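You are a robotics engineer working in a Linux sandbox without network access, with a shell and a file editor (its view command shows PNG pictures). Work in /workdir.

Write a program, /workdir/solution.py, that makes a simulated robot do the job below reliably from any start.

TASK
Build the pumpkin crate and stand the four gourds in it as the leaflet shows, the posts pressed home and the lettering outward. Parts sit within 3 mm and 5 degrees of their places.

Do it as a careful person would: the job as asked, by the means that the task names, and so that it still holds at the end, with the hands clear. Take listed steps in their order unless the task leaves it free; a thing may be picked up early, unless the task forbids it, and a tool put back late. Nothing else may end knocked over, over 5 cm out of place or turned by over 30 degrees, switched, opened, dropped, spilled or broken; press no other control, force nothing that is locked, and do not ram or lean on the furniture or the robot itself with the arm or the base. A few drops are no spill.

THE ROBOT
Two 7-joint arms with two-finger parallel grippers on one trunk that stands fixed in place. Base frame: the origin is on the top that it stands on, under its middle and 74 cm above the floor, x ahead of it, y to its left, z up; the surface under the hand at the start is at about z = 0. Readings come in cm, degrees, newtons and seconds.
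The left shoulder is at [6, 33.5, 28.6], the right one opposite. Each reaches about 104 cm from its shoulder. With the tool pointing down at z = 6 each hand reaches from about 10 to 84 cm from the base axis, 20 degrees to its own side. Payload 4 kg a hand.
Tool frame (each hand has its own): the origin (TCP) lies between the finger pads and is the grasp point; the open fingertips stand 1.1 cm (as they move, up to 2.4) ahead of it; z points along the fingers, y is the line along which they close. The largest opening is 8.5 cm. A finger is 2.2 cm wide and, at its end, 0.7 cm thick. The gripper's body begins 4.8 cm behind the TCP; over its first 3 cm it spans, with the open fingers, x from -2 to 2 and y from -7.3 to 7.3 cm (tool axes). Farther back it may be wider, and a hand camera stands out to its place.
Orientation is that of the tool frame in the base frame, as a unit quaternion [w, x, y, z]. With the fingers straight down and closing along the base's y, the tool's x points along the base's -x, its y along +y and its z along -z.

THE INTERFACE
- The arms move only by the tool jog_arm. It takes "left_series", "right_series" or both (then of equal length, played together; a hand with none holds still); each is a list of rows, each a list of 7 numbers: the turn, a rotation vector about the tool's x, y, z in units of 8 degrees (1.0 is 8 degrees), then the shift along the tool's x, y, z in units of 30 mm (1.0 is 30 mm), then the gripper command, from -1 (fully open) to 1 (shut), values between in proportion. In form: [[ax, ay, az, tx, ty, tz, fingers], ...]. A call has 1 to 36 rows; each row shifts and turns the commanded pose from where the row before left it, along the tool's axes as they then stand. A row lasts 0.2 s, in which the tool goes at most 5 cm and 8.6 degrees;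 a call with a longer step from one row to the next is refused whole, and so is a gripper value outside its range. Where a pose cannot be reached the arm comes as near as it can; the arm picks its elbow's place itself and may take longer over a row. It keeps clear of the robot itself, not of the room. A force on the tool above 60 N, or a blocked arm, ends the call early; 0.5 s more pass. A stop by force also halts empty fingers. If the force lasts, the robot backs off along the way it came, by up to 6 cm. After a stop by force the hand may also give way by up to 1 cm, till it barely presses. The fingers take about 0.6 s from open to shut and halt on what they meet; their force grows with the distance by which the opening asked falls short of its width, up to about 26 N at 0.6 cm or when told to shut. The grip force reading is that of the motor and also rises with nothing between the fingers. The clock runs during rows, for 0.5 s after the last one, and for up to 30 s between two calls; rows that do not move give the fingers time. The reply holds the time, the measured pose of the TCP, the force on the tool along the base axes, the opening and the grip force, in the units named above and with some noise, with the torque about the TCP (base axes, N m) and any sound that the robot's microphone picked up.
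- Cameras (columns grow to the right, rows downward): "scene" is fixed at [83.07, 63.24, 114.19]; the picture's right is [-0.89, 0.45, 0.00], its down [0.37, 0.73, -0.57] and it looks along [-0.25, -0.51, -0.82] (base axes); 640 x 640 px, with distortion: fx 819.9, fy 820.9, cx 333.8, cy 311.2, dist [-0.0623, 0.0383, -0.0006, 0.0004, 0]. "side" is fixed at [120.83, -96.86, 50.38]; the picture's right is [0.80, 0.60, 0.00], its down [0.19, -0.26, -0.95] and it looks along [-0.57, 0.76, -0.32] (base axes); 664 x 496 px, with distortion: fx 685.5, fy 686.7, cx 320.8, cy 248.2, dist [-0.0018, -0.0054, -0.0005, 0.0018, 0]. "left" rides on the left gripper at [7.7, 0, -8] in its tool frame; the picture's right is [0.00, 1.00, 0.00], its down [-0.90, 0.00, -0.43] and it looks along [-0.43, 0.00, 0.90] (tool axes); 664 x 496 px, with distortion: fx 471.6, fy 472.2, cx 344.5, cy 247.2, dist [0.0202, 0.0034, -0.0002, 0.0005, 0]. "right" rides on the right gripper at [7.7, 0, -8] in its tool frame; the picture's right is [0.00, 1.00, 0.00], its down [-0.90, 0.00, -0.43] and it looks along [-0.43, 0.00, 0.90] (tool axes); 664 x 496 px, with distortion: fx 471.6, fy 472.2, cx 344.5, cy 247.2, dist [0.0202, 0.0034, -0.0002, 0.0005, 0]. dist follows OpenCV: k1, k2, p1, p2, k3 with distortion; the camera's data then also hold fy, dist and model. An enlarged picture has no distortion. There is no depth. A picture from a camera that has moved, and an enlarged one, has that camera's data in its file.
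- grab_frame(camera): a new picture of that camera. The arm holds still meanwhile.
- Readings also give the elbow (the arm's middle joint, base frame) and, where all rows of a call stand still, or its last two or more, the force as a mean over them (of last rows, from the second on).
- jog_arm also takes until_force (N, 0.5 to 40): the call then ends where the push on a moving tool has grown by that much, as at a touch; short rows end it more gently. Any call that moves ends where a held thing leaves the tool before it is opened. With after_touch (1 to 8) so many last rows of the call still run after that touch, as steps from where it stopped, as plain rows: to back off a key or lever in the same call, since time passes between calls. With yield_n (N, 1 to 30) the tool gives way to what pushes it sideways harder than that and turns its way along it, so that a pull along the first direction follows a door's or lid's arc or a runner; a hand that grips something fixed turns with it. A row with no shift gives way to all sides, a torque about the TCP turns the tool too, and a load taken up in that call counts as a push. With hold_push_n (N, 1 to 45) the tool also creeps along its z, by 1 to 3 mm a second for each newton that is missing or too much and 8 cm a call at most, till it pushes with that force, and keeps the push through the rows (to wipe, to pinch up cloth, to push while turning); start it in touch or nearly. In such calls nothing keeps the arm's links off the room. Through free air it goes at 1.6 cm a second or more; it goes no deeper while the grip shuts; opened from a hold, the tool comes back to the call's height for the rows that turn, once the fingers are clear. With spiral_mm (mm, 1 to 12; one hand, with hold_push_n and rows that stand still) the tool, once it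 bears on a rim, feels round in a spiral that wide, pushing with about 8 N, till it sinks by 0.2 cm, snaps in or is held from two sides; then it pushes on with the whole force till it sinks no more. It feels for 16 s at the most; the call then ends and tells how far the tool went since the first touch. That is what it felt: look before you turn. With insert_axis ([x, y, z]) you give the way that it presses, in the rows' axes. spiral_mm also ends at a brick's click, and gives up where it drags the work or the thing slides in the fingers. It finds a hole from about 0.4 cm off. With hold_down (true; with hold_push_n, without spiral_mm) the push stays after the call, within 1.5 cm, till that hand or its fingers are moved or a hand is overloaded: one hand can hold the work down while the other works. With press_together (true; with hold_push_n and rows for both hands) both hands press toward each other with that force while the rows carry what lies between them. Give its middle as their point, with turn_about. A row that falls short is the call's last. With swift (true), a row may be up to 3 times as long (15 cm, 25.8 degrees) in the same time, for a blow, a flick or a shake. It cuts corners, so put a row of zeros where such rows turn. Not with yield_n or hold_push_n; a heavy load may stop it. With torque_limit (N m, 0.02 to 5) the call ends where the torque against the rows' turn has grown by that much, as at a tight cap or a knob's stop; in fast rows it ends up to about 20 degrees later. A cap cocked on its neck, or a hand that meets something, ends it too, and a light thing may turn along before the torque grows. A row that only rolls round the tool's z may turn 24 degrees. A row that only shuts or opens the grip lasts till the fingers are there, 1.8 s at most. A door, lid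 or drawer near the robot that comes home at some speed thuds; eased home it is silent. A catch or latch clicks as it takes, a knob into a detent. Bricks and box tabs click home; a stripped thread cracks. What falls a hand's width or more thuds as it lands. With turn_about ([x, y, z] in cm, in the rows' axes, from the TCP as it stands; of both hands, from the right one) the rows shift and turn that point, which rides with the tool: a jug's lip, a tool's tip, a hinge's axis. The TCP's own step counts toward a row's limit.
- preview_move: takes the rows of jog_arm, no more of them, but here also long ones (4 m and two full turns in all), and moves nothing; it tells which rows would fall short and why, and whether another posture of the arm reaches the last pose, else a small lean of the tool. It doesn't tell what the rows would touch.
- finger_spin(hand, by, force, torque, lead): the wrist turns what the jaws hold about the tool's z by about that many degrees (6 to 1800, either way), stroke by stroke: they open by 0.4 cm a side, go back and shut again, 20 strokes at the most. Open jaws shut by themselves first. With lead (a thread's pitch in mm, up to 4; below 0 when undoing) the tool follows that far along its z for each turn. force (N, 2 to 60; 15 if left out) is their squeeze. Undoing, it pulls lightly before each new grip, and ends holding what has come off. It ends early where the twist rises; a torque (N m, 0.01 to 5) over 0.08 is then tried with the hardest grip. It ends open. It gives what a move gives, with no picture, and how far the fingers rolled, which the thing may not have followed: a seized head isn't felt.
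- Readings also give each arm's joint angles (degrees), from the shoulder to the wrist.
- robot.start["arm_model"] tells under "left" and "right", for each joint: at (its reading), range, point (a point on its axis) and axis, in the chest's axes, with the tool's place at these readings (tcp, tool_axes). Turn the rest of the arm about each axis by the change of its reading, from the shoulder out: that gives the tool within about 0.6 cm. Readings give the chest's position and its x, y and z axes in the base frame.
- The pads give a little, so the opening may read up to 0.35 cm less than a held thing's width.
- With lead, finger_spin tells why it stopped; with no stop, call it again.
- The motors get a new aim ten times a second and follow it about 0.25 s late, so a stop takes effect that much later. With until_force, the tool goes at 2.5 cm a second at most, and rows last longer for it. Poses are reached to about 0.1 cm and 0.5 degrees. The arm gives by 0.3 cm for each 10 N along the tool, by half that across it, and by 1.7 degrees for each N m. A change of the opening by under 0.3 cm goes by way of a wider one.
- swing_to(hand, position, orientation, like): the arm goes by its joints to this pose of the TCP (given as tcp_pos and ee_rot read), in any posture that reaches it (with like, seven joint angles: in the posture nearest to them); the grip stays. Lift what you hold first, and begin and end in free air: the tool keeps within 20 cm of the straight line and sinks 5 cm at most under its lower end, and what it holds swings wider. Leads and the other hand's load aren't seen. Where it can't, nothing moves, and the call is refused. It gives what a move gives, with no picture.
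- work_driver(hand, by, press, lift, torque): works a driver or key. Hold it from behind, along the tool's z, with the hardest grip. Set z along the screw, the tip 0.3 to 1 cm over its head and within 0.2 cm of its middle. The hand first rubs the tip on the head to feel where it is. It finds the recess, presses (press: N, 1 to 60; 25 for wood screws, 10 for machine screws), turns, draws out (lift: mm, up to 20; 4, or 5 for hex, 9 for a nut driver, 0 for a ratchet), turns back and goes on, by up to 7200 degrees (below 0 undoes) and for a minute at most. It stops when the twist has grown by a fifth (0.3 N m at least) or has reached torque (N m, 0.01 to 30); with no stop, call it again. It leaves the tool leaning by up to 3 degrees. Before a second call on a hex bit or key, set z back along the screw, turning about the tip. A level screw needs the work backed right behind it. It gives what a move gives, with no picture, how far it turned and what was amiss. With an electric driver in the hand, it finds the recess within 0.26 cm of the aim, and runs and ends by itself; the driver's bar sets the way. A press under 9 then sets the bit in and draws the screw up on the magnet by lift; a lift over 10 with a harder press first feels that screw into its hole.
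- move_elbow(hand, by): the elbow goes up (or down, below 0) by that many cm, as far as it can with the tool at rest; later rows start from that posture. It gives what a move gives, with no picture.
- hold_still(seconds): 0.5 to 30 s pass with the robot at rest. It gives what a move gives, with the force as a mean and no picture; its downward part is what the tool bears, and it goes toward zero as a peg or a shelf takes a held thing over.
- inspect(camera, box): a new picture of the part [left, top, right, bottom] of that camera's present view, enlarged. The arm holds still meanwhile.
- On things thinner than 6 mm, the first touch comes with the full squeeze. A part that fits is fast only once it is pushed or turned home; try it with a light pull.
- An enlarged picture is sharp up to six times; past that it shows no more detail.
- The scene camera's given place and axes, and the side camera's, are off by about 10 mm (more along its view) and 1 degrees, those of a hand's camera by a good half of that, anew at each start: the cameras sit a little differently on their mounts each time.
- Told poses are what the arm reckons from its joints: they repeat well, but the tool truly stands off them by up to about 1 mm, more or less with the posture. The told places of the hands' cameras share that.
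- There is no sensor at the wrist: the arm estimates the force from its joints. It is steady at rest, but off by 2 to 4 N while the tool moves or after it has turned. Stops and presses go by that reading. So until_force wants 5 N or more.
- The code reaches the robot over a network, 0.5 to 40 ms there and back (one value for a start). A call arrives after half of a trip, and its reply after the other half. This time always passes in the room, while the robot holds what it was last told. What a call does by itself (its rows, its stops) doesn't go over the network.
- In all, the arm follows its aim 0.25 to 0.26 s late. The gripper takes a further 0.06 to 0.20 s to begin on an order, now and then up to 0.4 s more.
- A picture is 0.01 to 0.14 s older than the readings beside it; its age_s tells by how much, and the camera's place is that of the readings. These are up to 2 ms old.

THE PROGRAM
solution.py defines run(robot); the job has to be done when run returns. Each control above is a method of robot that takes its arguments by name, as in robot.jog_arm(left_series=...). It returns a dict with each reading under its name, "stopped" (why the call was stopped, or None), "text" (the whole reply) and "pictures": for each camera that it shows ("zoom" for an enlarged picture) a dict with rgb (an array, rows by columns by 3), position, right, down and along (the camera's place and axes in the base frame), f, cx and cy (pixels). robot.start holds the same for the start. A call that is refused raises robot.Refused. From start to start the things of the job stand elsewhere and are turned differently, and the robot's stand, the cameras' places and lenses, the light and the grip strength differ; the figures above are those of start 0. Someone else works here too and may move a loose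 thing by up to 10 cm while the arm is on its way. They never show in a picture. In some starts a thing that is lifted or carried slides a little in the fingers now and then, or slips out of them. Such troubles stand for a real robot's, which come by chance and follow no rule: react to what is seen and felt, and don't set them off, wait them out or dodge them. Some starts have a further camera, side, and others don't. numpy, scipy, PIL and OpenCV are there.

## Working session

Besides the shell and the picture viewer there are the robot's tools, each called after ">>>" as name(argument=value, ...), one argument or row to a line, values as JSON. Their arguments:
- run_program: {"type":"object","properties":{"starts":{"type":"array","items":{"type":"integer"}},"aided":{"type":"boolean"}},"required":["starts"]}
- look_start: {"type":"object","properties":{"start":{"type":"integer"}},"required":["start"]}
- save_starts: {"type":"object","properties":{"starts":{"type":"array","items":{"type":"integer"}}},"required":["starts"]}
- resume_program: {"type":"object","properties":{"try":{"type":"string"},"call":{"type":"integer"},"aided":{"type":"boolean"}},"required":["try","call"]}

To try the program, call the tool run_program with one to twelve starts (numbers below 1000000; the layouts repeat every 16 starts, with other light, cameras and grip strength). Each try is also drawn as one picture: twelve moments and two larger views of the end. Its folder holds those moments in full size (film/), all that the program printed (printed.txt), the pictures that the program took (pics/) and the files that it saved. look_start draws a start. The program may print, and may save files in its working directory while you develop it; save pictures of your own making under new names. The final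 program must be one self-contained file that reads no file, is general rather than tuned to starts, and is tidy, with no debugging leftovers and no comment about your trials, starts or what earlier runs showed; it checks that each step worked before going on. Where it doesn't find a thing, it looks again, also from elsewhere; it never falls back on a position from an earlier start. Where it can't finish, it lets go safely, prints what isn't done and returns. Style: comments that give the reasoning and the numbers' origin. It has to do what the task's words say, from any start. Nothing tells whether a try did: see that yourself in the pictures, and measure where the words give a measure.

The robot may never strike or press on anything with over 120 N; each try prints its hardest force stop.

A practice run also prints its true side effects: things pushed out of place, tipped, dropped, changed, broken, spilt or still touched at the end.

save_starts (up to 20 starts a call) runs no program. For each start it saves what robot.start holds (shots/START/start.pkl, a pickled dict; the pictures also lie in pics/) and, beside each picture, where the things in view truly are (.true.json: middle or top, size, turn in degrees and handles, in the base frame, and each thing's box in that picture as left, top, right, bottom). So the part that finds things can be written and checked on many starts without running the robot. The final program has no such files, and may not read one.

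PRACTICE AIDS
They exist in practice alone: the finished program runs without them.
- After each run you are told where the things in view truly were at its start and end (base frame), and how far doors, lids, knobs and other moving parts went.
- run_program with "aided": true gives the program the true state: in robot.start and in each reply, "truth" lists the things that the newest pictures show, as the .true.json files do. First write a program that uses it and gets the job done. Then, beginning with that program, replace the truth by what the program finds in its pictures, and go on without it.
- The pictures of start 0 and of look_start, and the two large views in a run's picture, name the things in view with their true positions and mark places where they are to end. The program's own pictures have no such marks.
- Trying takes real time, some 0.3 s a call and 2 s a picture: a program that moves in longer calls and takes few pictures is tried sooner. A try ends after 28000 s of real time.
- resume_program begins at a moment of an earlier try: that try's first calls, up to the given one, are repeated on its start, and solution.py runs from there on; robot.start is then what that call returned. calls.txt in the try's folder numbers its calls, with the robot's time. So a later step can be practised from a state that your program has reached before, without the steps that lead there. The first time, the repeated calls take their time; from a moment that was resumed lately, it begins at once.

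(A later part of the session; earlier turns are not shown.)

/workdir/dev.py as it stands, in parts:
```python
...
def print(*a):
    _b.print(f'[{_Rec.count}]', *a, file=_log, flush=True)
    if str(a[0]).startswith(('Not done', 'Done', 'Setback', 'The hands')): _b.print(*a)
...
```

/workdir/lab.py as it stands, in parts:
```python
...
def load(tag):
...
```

View /workdir/runs/030_start407/film.png

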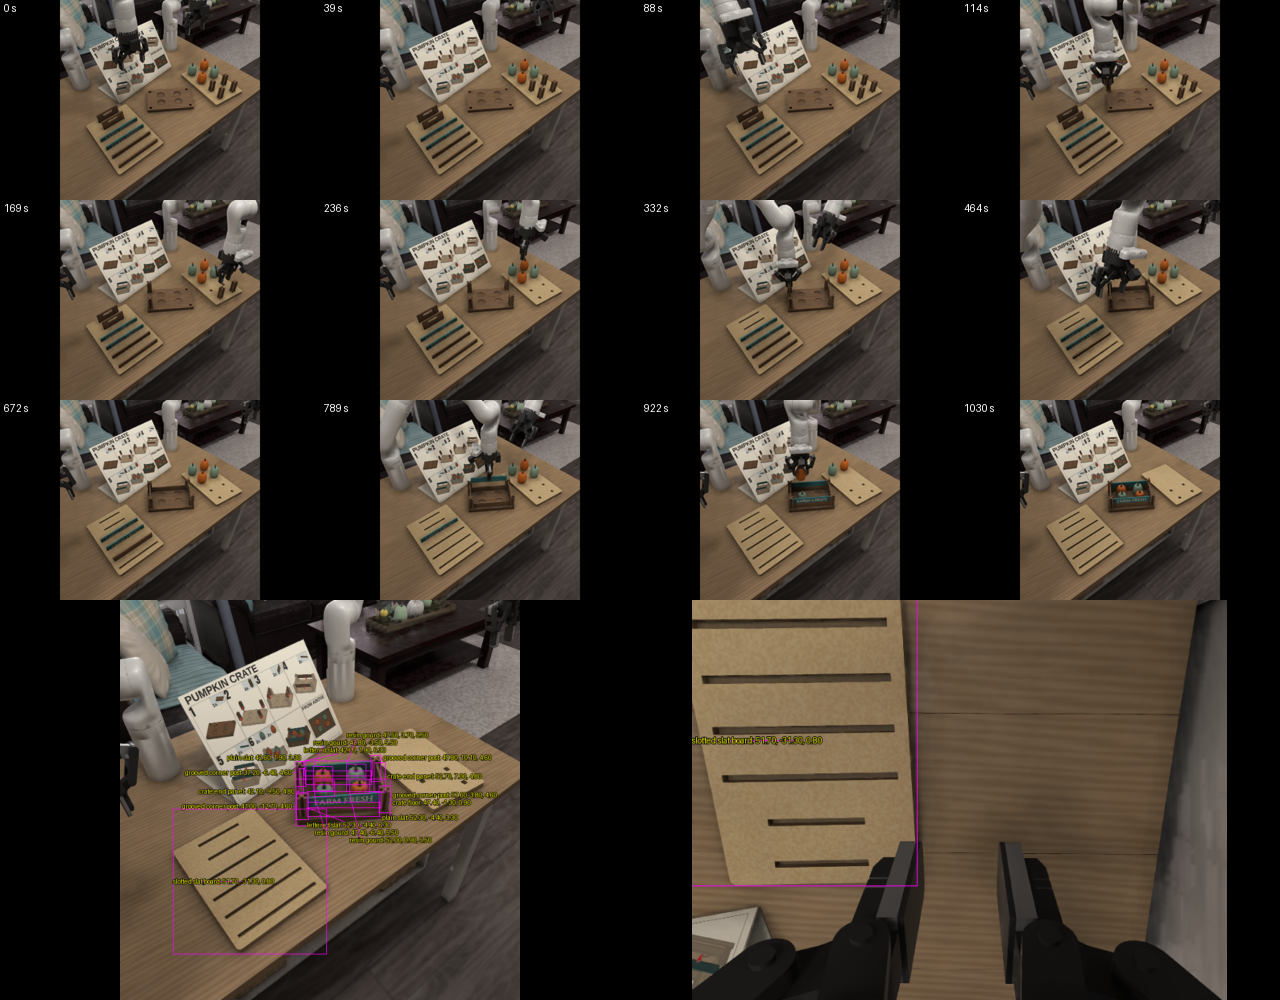

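```bash
cd /workdir && cat > m30.py <<'EOF'
import numpy as np
# floor x y yaw | plain A | lettered A | panel A | plain B | lettered B | panel B | 4 gourds | 4 posts  (x y z yaw)
D={
400:"47.5 -0.1 .9 83;41.7 .6 3.3 83;41.7 .7 6.3 -97;48.7 9.7 4.8 173;53.3 -.7 3.3 83;53.3 -.7 6.3 83;46.3 -9.8 4.8 173;44.3 -4 5.5 0;49.7 -4.7 5.5 0;45.4 4.5 5.5 0;50.6 3.9 5.5 0;54.4 9 4.6 83;42.9 10.4 4.6 83;52 -10.5 4.6 83;40.5 -9.1 4.6 83",
401:"46.1 -.1 .9 101;40.4 -1.2 3.3 102;40.5 -1.2 6.3 -79;44.2 9.5 4.8 -168;51.8 1.1 3.3 102;51.8 1.1 6.3 101;48.1 -9.7 4.8 -168;44.3 -4.8 5.5 0;49.7 -3.7 5.5 0;42.7 3.6 5.5 0;47.9 4.7 5.5 0;49.9 10.7 4.6 101;38.5 8.4 4.6 102;53.8 -8.5 4.6 102;42.4 -10.9 4.6 101",
402:"43 -5.1 .9 81;37.3 -4.2 3.3 81;37.3 -4.2 6.3 -99;44.6 4.5 4.8 171;48.7 -6 3.3 81;48.8 -6 6.3 81;41.5 -14.8 4.8 171;39.7 -9 5.5 0;45.1 -9.8 5.5 0;41.1 -.5 5.5 0;46.3 -1.2 5.5 0;50.3 3.7 4.6 81;38.8 5.5 4.6 81;47.2 -15.7 4.6 81;35.7 -13.9 4.6 81",
403:"47.9 .5 .9 88;42.1 .7 3.3 89;42.1 .6 6.3 -92;48.2 10.3 4.8 178;53.7 .3 3.3 88;53.7 .3 6.3 89;47.7 -9.4 4.8 178;45 -3.8 5.5 0;50.5 -3.8 5.5 0;45.4 4.8 5.5 0;50.6 4.7 5.5 0;54 10.1 4.6 89;42.4 10.4 4.6 88;53.4 -9.5 4.6 88;41.8 -9.2 4.6 88",
404:"39.1 5 .9 91;33.3 4.9 3.3 91;33.3 4.9 6.3 -89;39 14.8 4.8 -179;45 5.1 3.3 91;44.9 5.1 6.3 91;39.2 -4.9 4.8 -180;36.4 .6 5.5 0;41.9 .7 5.5 0;36.4 9.3 5.5 0;41.7 9.3 5.5 0;44.8 14.8 4.6 91;33.2 14.7 4.6 91;45 -4.8 4.6 91;33.4 -4.9 4.6 90",
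405:"44.7 -.2 .9 90;38.9 -.2 3.3 90;38.9 -.2 6.3 -90;44.7 9.6 4.8 -180;50.6 -.2 3.3 90;50.6 -.1 6.3 90;44.8 -10 4.8 -180;42 -4.5 5.5 0;47.5 -4.5 5.5 0;42.1 4 5.5 0;47.3 4.1 5.5 0;50.5 9.6 4.6 91;38.9 9.6 4.6 90;50.6 -10 4.6 90;39 -10 4.6 90",
406:"42.8 -1.3 .9 100;37.1 -2.3 3.3 100;37 -2.3 6.3 -80;41.1 8.4 4.8 -170;48.5 -.3 3.3 100;48.5 -.3 6.3 100;44.5 -11 4.8 -170;40.8 -6.1 5.5 0;46.2 -5.1 5.5 0;39.4 2.5 5.5 0;44.7 3.3 5.5 0;46.8 9.3 4.6 99;35.4 7.4 4.6 100;50.2 -10 4.6 100;38.7 -12 4.6 99",
407:"47.4 -1.3 .9 57;42.6 1.9 3.3 57;42.6 1.9 6.3 -123;52.7 7 4.8 147;52.3 -4.4 3.3 -123;52.3 -4.4 6.3 57;42.1 -9.5 4.8 147;42.8 -3.5 5.5 0;47.4 -6.4 5.5 0;47.5 3.7 5.5 0;52 .9 5.5 0;57.6 3.8 4.6 57;47.8 10.1 4.6 57;47 -12.7 4.6 57;37.2 -6.4 4.6 57",
408:"47.6 -9.9 .9 96;41.8 -10.5 3.3 97;41.8 -10.5 6.3 -84;46.5 -.2 4.8 -174;53.4 -9.2 3.3 96;53.4 -9.2 6.3 96;48.7 -19.6 4.8 -174;45.4 -14.5 5.5 0;50.8 -13.9 5.5 0;44.5 -6 5.5 0;49.8 -5.3 5.5 0;52.3 .5 4.6 96;40.8 -.8 4.6 96;54.5 -19 4.6 96;42.9 -20.3 4.6 96",
409:"47.8 -2.6 .9 95;42.1 -3 3.3 95;42.1 -3 6.3 -85;47.1 7.2 4.8 -176;53.7 -2.1 3.3 95;53.6 -2.1 6.3 94;48.6 -12.4 4.8 -175;45.5 -7.1 5.5 0;50.9 -6.6 5.5 0;44.8 1.5 5.5 0;50.1 1.9 5.5 0;52.8 7.6 4.6 94;41.3 6.7 4.6 94;54.4 -11.9 4.6 95;42.8 -12.8 4.6 94",
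410:"42.5 -5.3 .9 96;36.7 -5.8 3.3 96;36.7 -5.9 6.3 -84;41.5 4.5 4.8 -174;48.2 -4.6 3.3 96;48.3 -4.7 6.3 96;43.5 -15 4.8 -174;40.3 -9.9 5.5 0;45.7 -9.3 5.5 0;39.4 -1.3 5.5 0;44.6 -.7 5.5 0;47.2 5.1 4.6 96;35.7 3.9 4.6 96;49.3 -14.4 4.6 96;37.7 -15.6 4.6 96",
411:"45 10.3 .9 107;39.4 8.7 3.3 107;39.4 8.6 6.3 -73;42.2 19.6 4.8 -163;50.5 12 3.3 106;50.6 12 6.3 107;47.8 .9 4.8 -163;43.6 5.4 5.5 0;48.9 6.9 5.5 0;41.2 13.6 5.5 0;46.2 15.2 5.5 0;47.7 21.4 4.6 107;36.6 18 4.6 107;53.4 2.6 4.6 106;42.3 -.8 4.6 107"}
kinds=["plain","teal","panel"]*2+["gourd"]*4+["post"]*4
place={"plain":(0,5.8,3.3),"teal":(0,5.8,6.3),"panel":(9.8,0,4.8),"gourd":(4.3,2.7,5.5),"post":(9.8,5.8,4.6)}
for s,t in D.items():
    r=np.array([[float(x) for x in p.split()] for p in t.split(';')]); f=r[0]; a=np.radians(f[3]); R=np.array([[np.cos(a),np.sin(a)],[-np.sin(a),np.cos(a)]])
    worst={};ang=0;teal=[];g=[]
    for k,p in zip(kinds,r[1:]):
        uv=R@(p[:2]-f[:2]); e=np.linalg.norm(np.r_[np.abs(uv),p[2]]-place[k]); worst[k]=max(worst.get(k,0),e)
        if k!="gourd": ang=max(ang,abs((p[3]-f[3]+45)%90-45))
        if k=="teal": teal.append((int(np.sign(uv[1])),round((p[3]-f[3]+90)%360-90)))
        if k=="gourd": g.append(int(np.sign(uv[0]*uv[1])))
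    print(s,{k:round(float(v)*10,1) for k,v in worst.items()},"mm; worst turn",ang,"teal(side,turn)",teal,"gourd quarters",g)
EOF
python3 m30.py
python3 - <<'EOF'
from PIL import Image, ImageDraw
import glob
W=400
sheet=Image.new("RGB",(4*W,3*W))
import numpy as np
for i,s in enumerate(range(400,412)):
    f=sorted(glob.glob(f"/workdir/runs/030_start{s}/film/*.png"))[-1]
    im=Image.open(f).convert("RGB"); a=np.asarray(im).astype(int)
    m=(a[...,0]>a[...,1]*1.7)&(a[...,0]>a[...,2]*3)&(a[...,0]>110)
    m[:200]=False
    ys,xs=np.nonzero(m)
    cx,cy=(np.median(xs),np.median(ys)) if len(xs) else (320,320)
    c=im.crop((int(cx-110),int(cy-100),int(cx+110),int(cy+120))).resize((W,W),Image.LANCZOS)
    ImageDraw.Draw(c).text((4,4),str(s),fill=(255,255,0))
    sheet.paste(c,((i%4)*W,(i//4)*W))
sheet.save("/workdir/ends030.png")
EOF
```

```text
400 {'plain': 1.2, 'teal': 1.2, 'panel': 0.7, 'gourd': 1.2, 'post': 0.9} mm; worst turn 0 teal(side,turn) [(1, 180), (-1, 0)] gourd quarters [-1, 1, 1, -1]
401 {'plain': 0.9, 'teal': 0.9, 'panel': 1.3, 'gourd': 1.7, 'post': 1.8} mm; worst turn 1.0 teal(side,turn) [(1, 180), (-1, 0)] gourd quarters [-1, 1, 1, -1]
402 {'plain': 0.3, 'teal': 0.7, 'panel': 1.0, 'gourd': 1.2, 'post': 0.5} mm; worst turn 0 teal(side,turn) [(1, 180), (-1, 0)] gourd quarters [-1, 1, 1, -1]
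403 {'plain': 0.0, 'teal': 1.0, 'panel': 1.8, 'gourd': 1.5, 'post': 1.2} mm; worst turn 1.0 teal(side,turn) [(1, 180), (-1, 1)] gourd quarters [-1, 1, 1, -1]
404 {'plain': 1.0, 'teal': 0.0, 'panel': 1.2, 'gourd': 0.9, 'post': 1.2} mm; worst turn 1.0 teal(side,turn) [(1, 180), (-1, 0)] gourd quarters [-1, 1, 1, -1]
405 {'plain': 1.0, 'teal': 1.4, 'panel': 1.0, 'gourd': 1.4, 'post': 1.0} mm; worst turn 1.0 teal(side,turn) [(1, 180), (-1, 0)] gourd quarters [-1, 1, 1, -1]
406 {'plain': 0.1, 'teal': 0.9, 'panel': 0.5, 'gourd': 1.3, 'post': 1.0} mm; worst turn 1.0 teal(side,turn) [(1, 180), (-1, 0)] gourd quarters [-1, 1, 1, -1]
407 {'plain': 0.8, 'teal': 0.8, 'panel': 0.9, 'gourd': 0.8, 'post': 0.8} mm; worst turn 0 teal(side,turn) [(1, 180), (-1, 0)] gourd quarters [-1, 1, 1, -1]
408 {'plain': 1.0, 'teal': 1.0, 'panel': 0.9, 'gourd': 1.0, 'post': 1.1} mm; worst turn 1.0 teal(side,turn) [(1, 180), (-1, 0)] gourd quarters [-1, 1, 1, -1]
409 {'plain': 1.3, 'teal': 1.3, 'panel': 1.6, 'gourd': 0.8, 'post': 1.4} mm; worst turn 1.0 teal(side,turn) [(1, 180), (-1, -1)] gourd quarters [-1, 1, 1, -1]
410 {'plain': 1.2, 'teal': 0.3, 'panel': 0.6, 'gourd': 1.4, 'post': 0.8} mm; worst turn 0 teal(side,turn) [(1, 180), (-1, 0)] gourd quarters [-1, 1, 1, -1]
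411 {'plain': 1.1, 'teal': 0.5, 'panel': 1.0, 'gourd': 1.2, 'post': 0.4} mm; worst turn 1.0 teal(side,turn) [(1, 180), (-1, 0)] gourd quarters [-1, 1, 1, -1]
```

View /workdir/ends030.png

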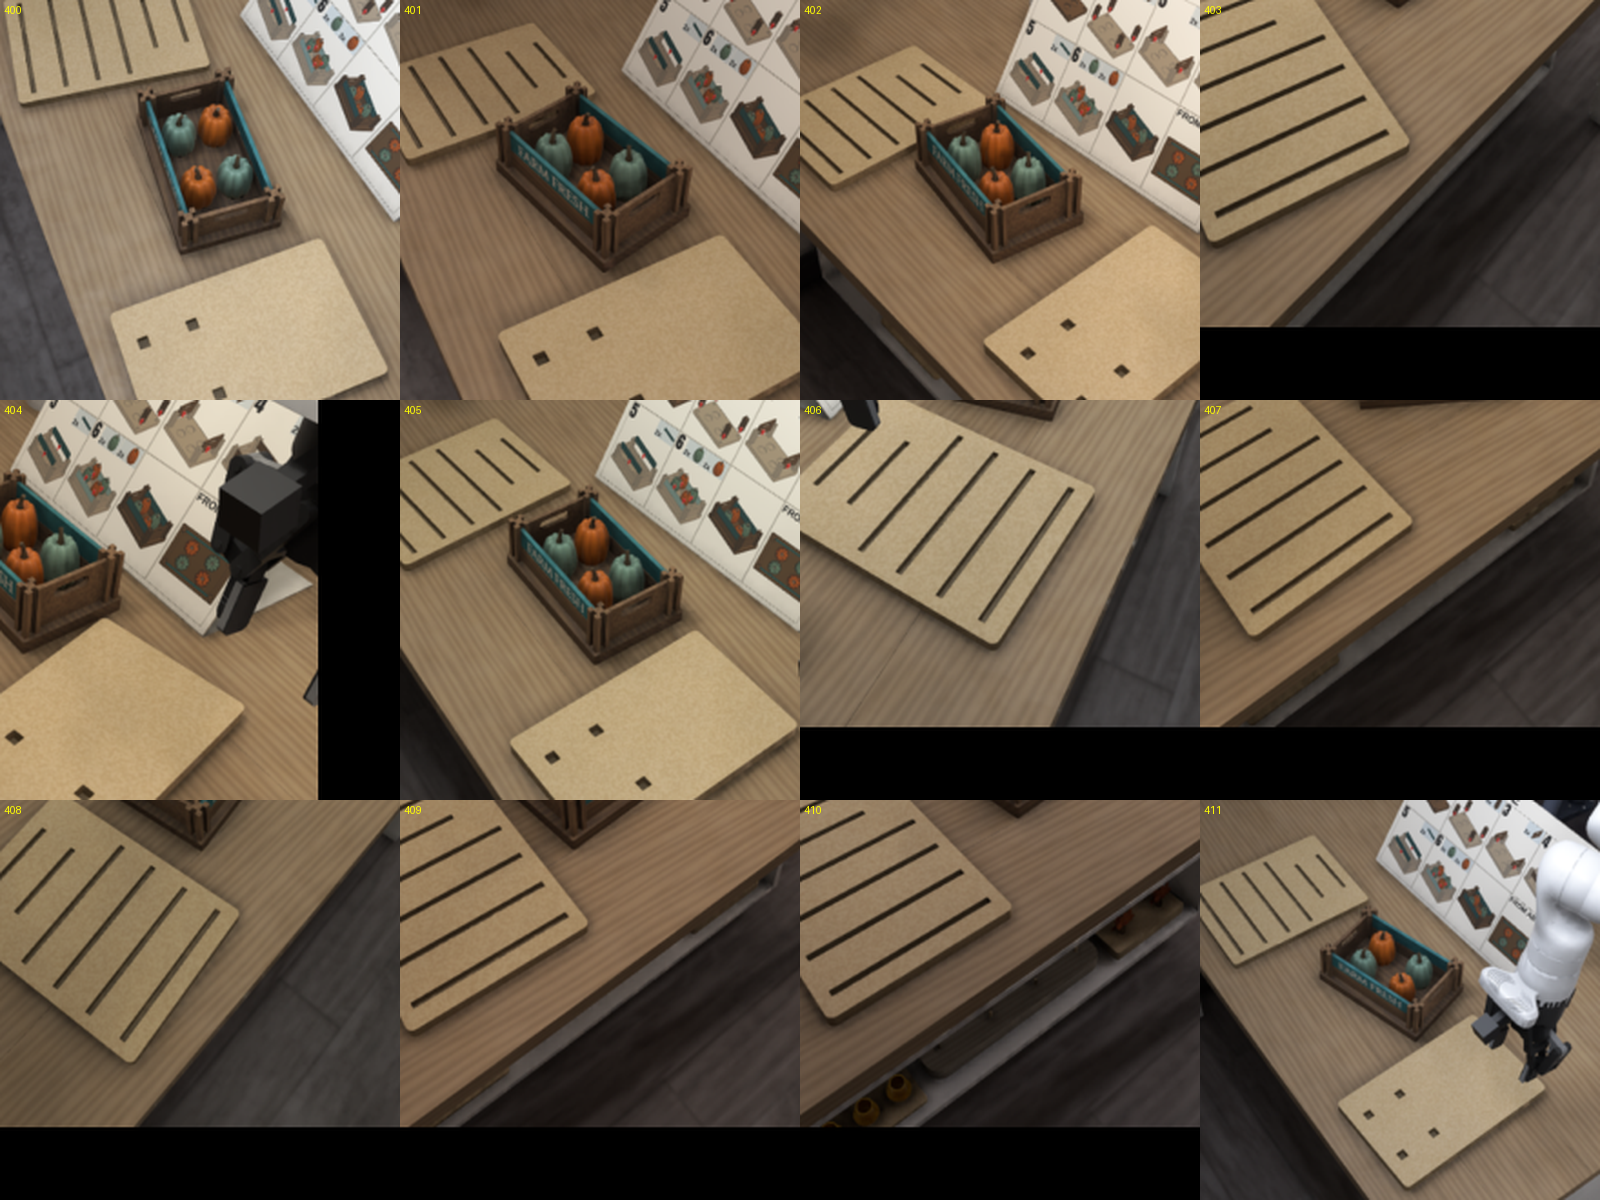

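```bash
cd /workdir && ls runs/030_start403/pics | head -8 && python3 - <<'EOF'
from PIL import Image, ImageDraw
import glob, json, numpy as np
from m30 import D
W=400
sheet=Image.new("RGB",(4*W,3*W))
for i,s in enumerate(range(400,412)):
    f=sorted(glob.glob(f"/workdir/runs/030_start{s}/film/*.png"))[-1]
    im=Image.open(f).convert("RGB")
    js=sorted(glob.glob(f"/workdir/runs/030_start{s}/pics/*scene.json"))
    if js:
        c=json.load(open(js[0])); p=np.array([float(x) for x in D[s].split(';')[0].split()[:2]]+[4])-c["position"]
        z=p@c["along"]; cx=c["cx"]+c["f"]*(p@c["right"])/z; cy=c["cy"]+c["f"]*(p@c["down"])/z
        k=im.size[0]/640; cx*=k; cy*=k
    else:
        a=np.asarray(im).astype(int); print(s,"no json",im.size); cx,cy=im.size[0]/2,im.size[1]/2
    r=95*im.size[0]/640
    c=im.crop((int(cx-r),int(cy-r),int(cx+r),int(cy+r))).resize((W,W),Image.LANCZOS)
    ImageDraw.Draw(c).text((4,4),str(s),fill=(255,255,0))
    sheet.paste(c,((i%4)*W,(i//4)*W))
sheet.save("/workdir/ends030b.png")
EOF
```

```text
000_left.json
000_left.png
000_right.json
000_right.png
000_scene.json
000_scene.png
000_side.json
000_side.png
400 {'plain': 1.2, 'teal': 1.2, 'panel': 0.7, 'gourd': 1.2, 'post': 0.9} mm; worst turn 0 teal(side,turn) [(1, 180), (-1, 0)] gourd quarters [-1, 1, 1, -1]
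401 {'plain': 0.9, 'teal': 0.9, 'panel': 1.3, 'gourd': 1.7, 'post': 1.8} mm; worst turn 1.0 teal(side,turn) [(1, 180), (-1, 0)] gourd quarters [-1, 1, 1, -1]
402 {'plain': 0.3, 'teal': 0.7, 'panel': 1.0, 'gourd': 1.2, 'post': 0.5} mm; worst turn 0 teal(side,turn) [(1, 180), (-1, 0)] gourd quarters [-1, 1, 1, -1]
403 {'plain': 0.0, 'teal': 1.0, 'panel': 1.8, 'gourd': 1.5, 'post': 1.2} mm; worst turn 1.0 teal(side,turn) [(1, 180), (-1, 1)] gourd quarters [-1, 1, 1, -1]
404 {'plain': 1.0, 'teal': 0.0, 'panel': 1.2, 'gourd': 0.9, 'post': 1.2} mm; worst turn 1.0 teal(side,turn) [(1, 180), (-1, 0)] gourd quarters [-1, 1, 1, -1]
405 {'plain': 1.0, 'teal': 1.4, 'panel': 1.0, 'gourd': 1.4, 'post': 1.0} mm; worst turn 1.0 teal(side,turn) [(1, 180), (-1, 0)] gourd quarters [-1, 1, 1, -1]
406 {'plain': 0.1, 'teal': 0.9, 'panel': 0.5, 'gourd': 1.3, 'post': 1.0} mm; worst turn 1.0 teal(side,turn) [(1, 180), (-1, 0)] gourd quarters [-1, 1, 1, -1]
407 {'plain': 0.8, 'teal': 0.8, 'panel': 0.9, 'gourd': 0.8, 'post': 0.8} mm; worst turn 0 teal(side,turn) [(1, 180), (-1, 0)] gourd quarters [-1, 1, 1, -1]
408 {'plain': 1.0, 'teal': 1.0, 'panel': 0.9, 'gourd': 1.0, 'post': 1.1} mm; worst turn 1.0 teal(side,turn) [(1, 180), (-1, 0)] gourd quarters [-1, 1, 1, -1]
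409 {'plain': 1.3, 'teal': 1.3, 'panel': 1.6, 'gourd': 0.8, 'post': 1.4} mm; worst turn 1.0 teal(side,turn) [(1, 180), (-1, -1)] gourd quarters [-1, 1, 1, -1]
410 {'plain': 1.2, 'teal': 0.3, 'panel': 0.6, 'gourd': 1.4, 'post': 0.8} mm; worst turn 0 teal(side,turn) [(1, 180), (-1, 0)] gourd quarters [-1, 1, 1, -1]
411 {'plain': 1.1, 'teal': 0.5, 'panel': 1.0, 'gourd': 1.2, 'post': 0.4} mm; worst turn 1.0 teal(side,turn) [(1, 180), (-1, 0)] gourd quarters [-1, 1, 1, -1]
```

View /workdir/ends030b.png

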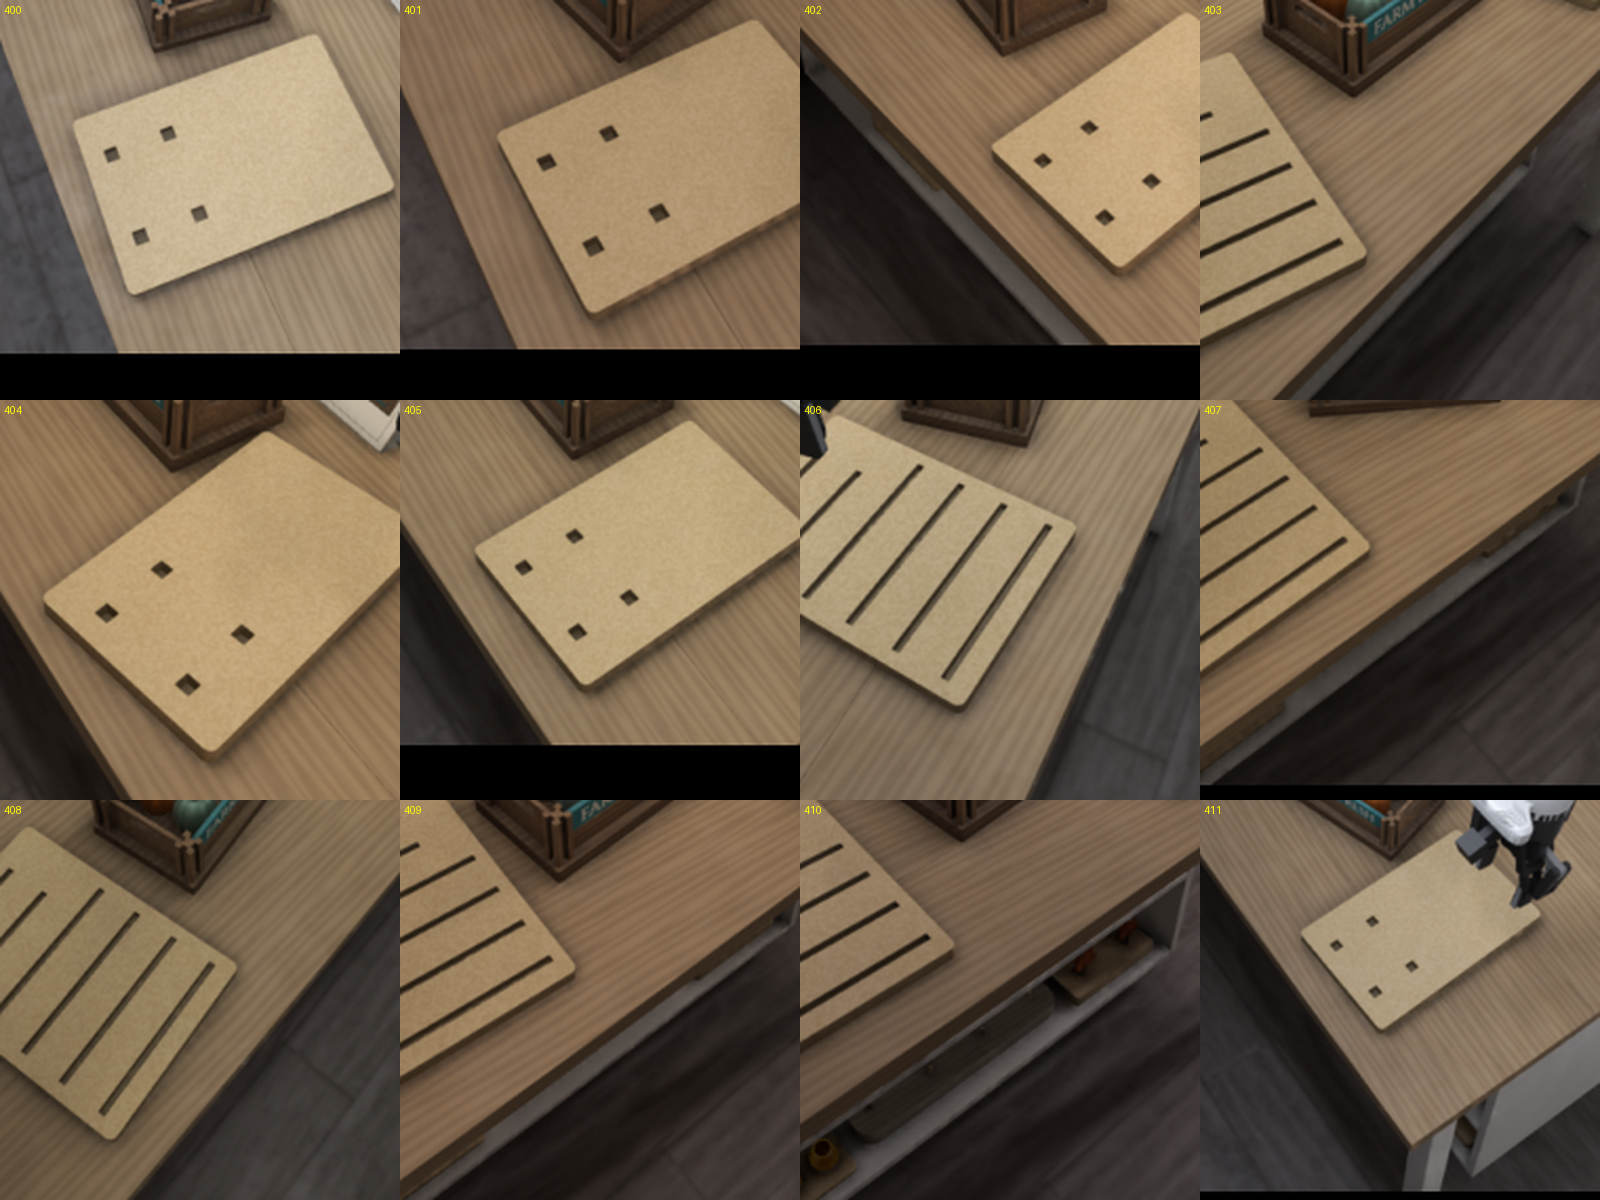

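```bash
cd /workdir && python3 - <<'EOF' | tail -14
from PIL import Image, ImageDraw
import glob, json, numpy as np
from m30 import D
W=400
sheet=Image.new("RGB",(4*W,3*W))
for i,s in enumerate(range(400,412)):
    f=sorted(glob.glob(f"/workdir/runs/030_start{s}/film/*.png"))[-1]
    im=Image.open(f).convert("RGB")
    c=json.load(open(f"/workdir/runs/030_start{s}/pics/000_scene.json")); full=Image.open(f"/workdir/runs/030_start{s}/pics/000_scene.png").size
    p=np.array([float(x) for x in D[s].split(';')[0].split()[:2]]+[4])-c["position"]
    z=p@c["along"]; cx=c["cx"]+c["f"]*(p@c["right"])/z; cy=c["cy"]+c["f"]*(p@c["down"])/z
    print(s,im.size,full,round(cx),round(cy))
    k=im.size[1]/full[1]; cx=(cx-full[0]/2)*k+im.size[0]/2; cy*=k
    r=18*c["f"]/z*k
    c=im.crop((int(cx-r),int(cy-r),int(cx+r),int(cy+r))).resize((W,W),Image.LANCZOS)
    ImageDraw.Draw(c).text((4,4),str(s),fill=(255,255,0))
    sheet.paste(c,((i%4)*W,(i//4)*W))
sheet.save("/workdir/ends030c.png")
EOF
```

```text
410 {'plain': 1.2, 'teal': 0.3, 'panel': 0.6, 'gourd': 1.4, 'post': 0.8} mm; worst turn 0 teal(side,turn) [(1, 180), (-1, 0)] gourd quarters [-1, 1, 1, -1]
411 {'plain': 1.1, 'teal': 0.5, 'panel': 1.0, 'gourd': 1.2, 'post': 0.4} mm; worst turn 1.0 teal(side,turn) [(1, 180), (-1, 0)] gourd quarters [-1, 1, 1, -1]
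400 (640, 400) (640, 640) 353 328
401 (640, 400) (640, 640) 343 330
402 (640, 400) (640, 640) 324 332
403 (640, 400) (640, 640) 342 273
404 (640, 400) (640, 640) 372 302
405 (640, 400) (640, 640) 360 332
406 (640, 400) (640, 640) 337 304
407 (640, 400) (640, 640) 342 312
408 (640, 400) (640, 640) 325 298
409 (640, 400) (640, 640) 325 303
410 (640, 400) (640, 640) 349 306
411 (640, 400) (640, 640) 358 309
```

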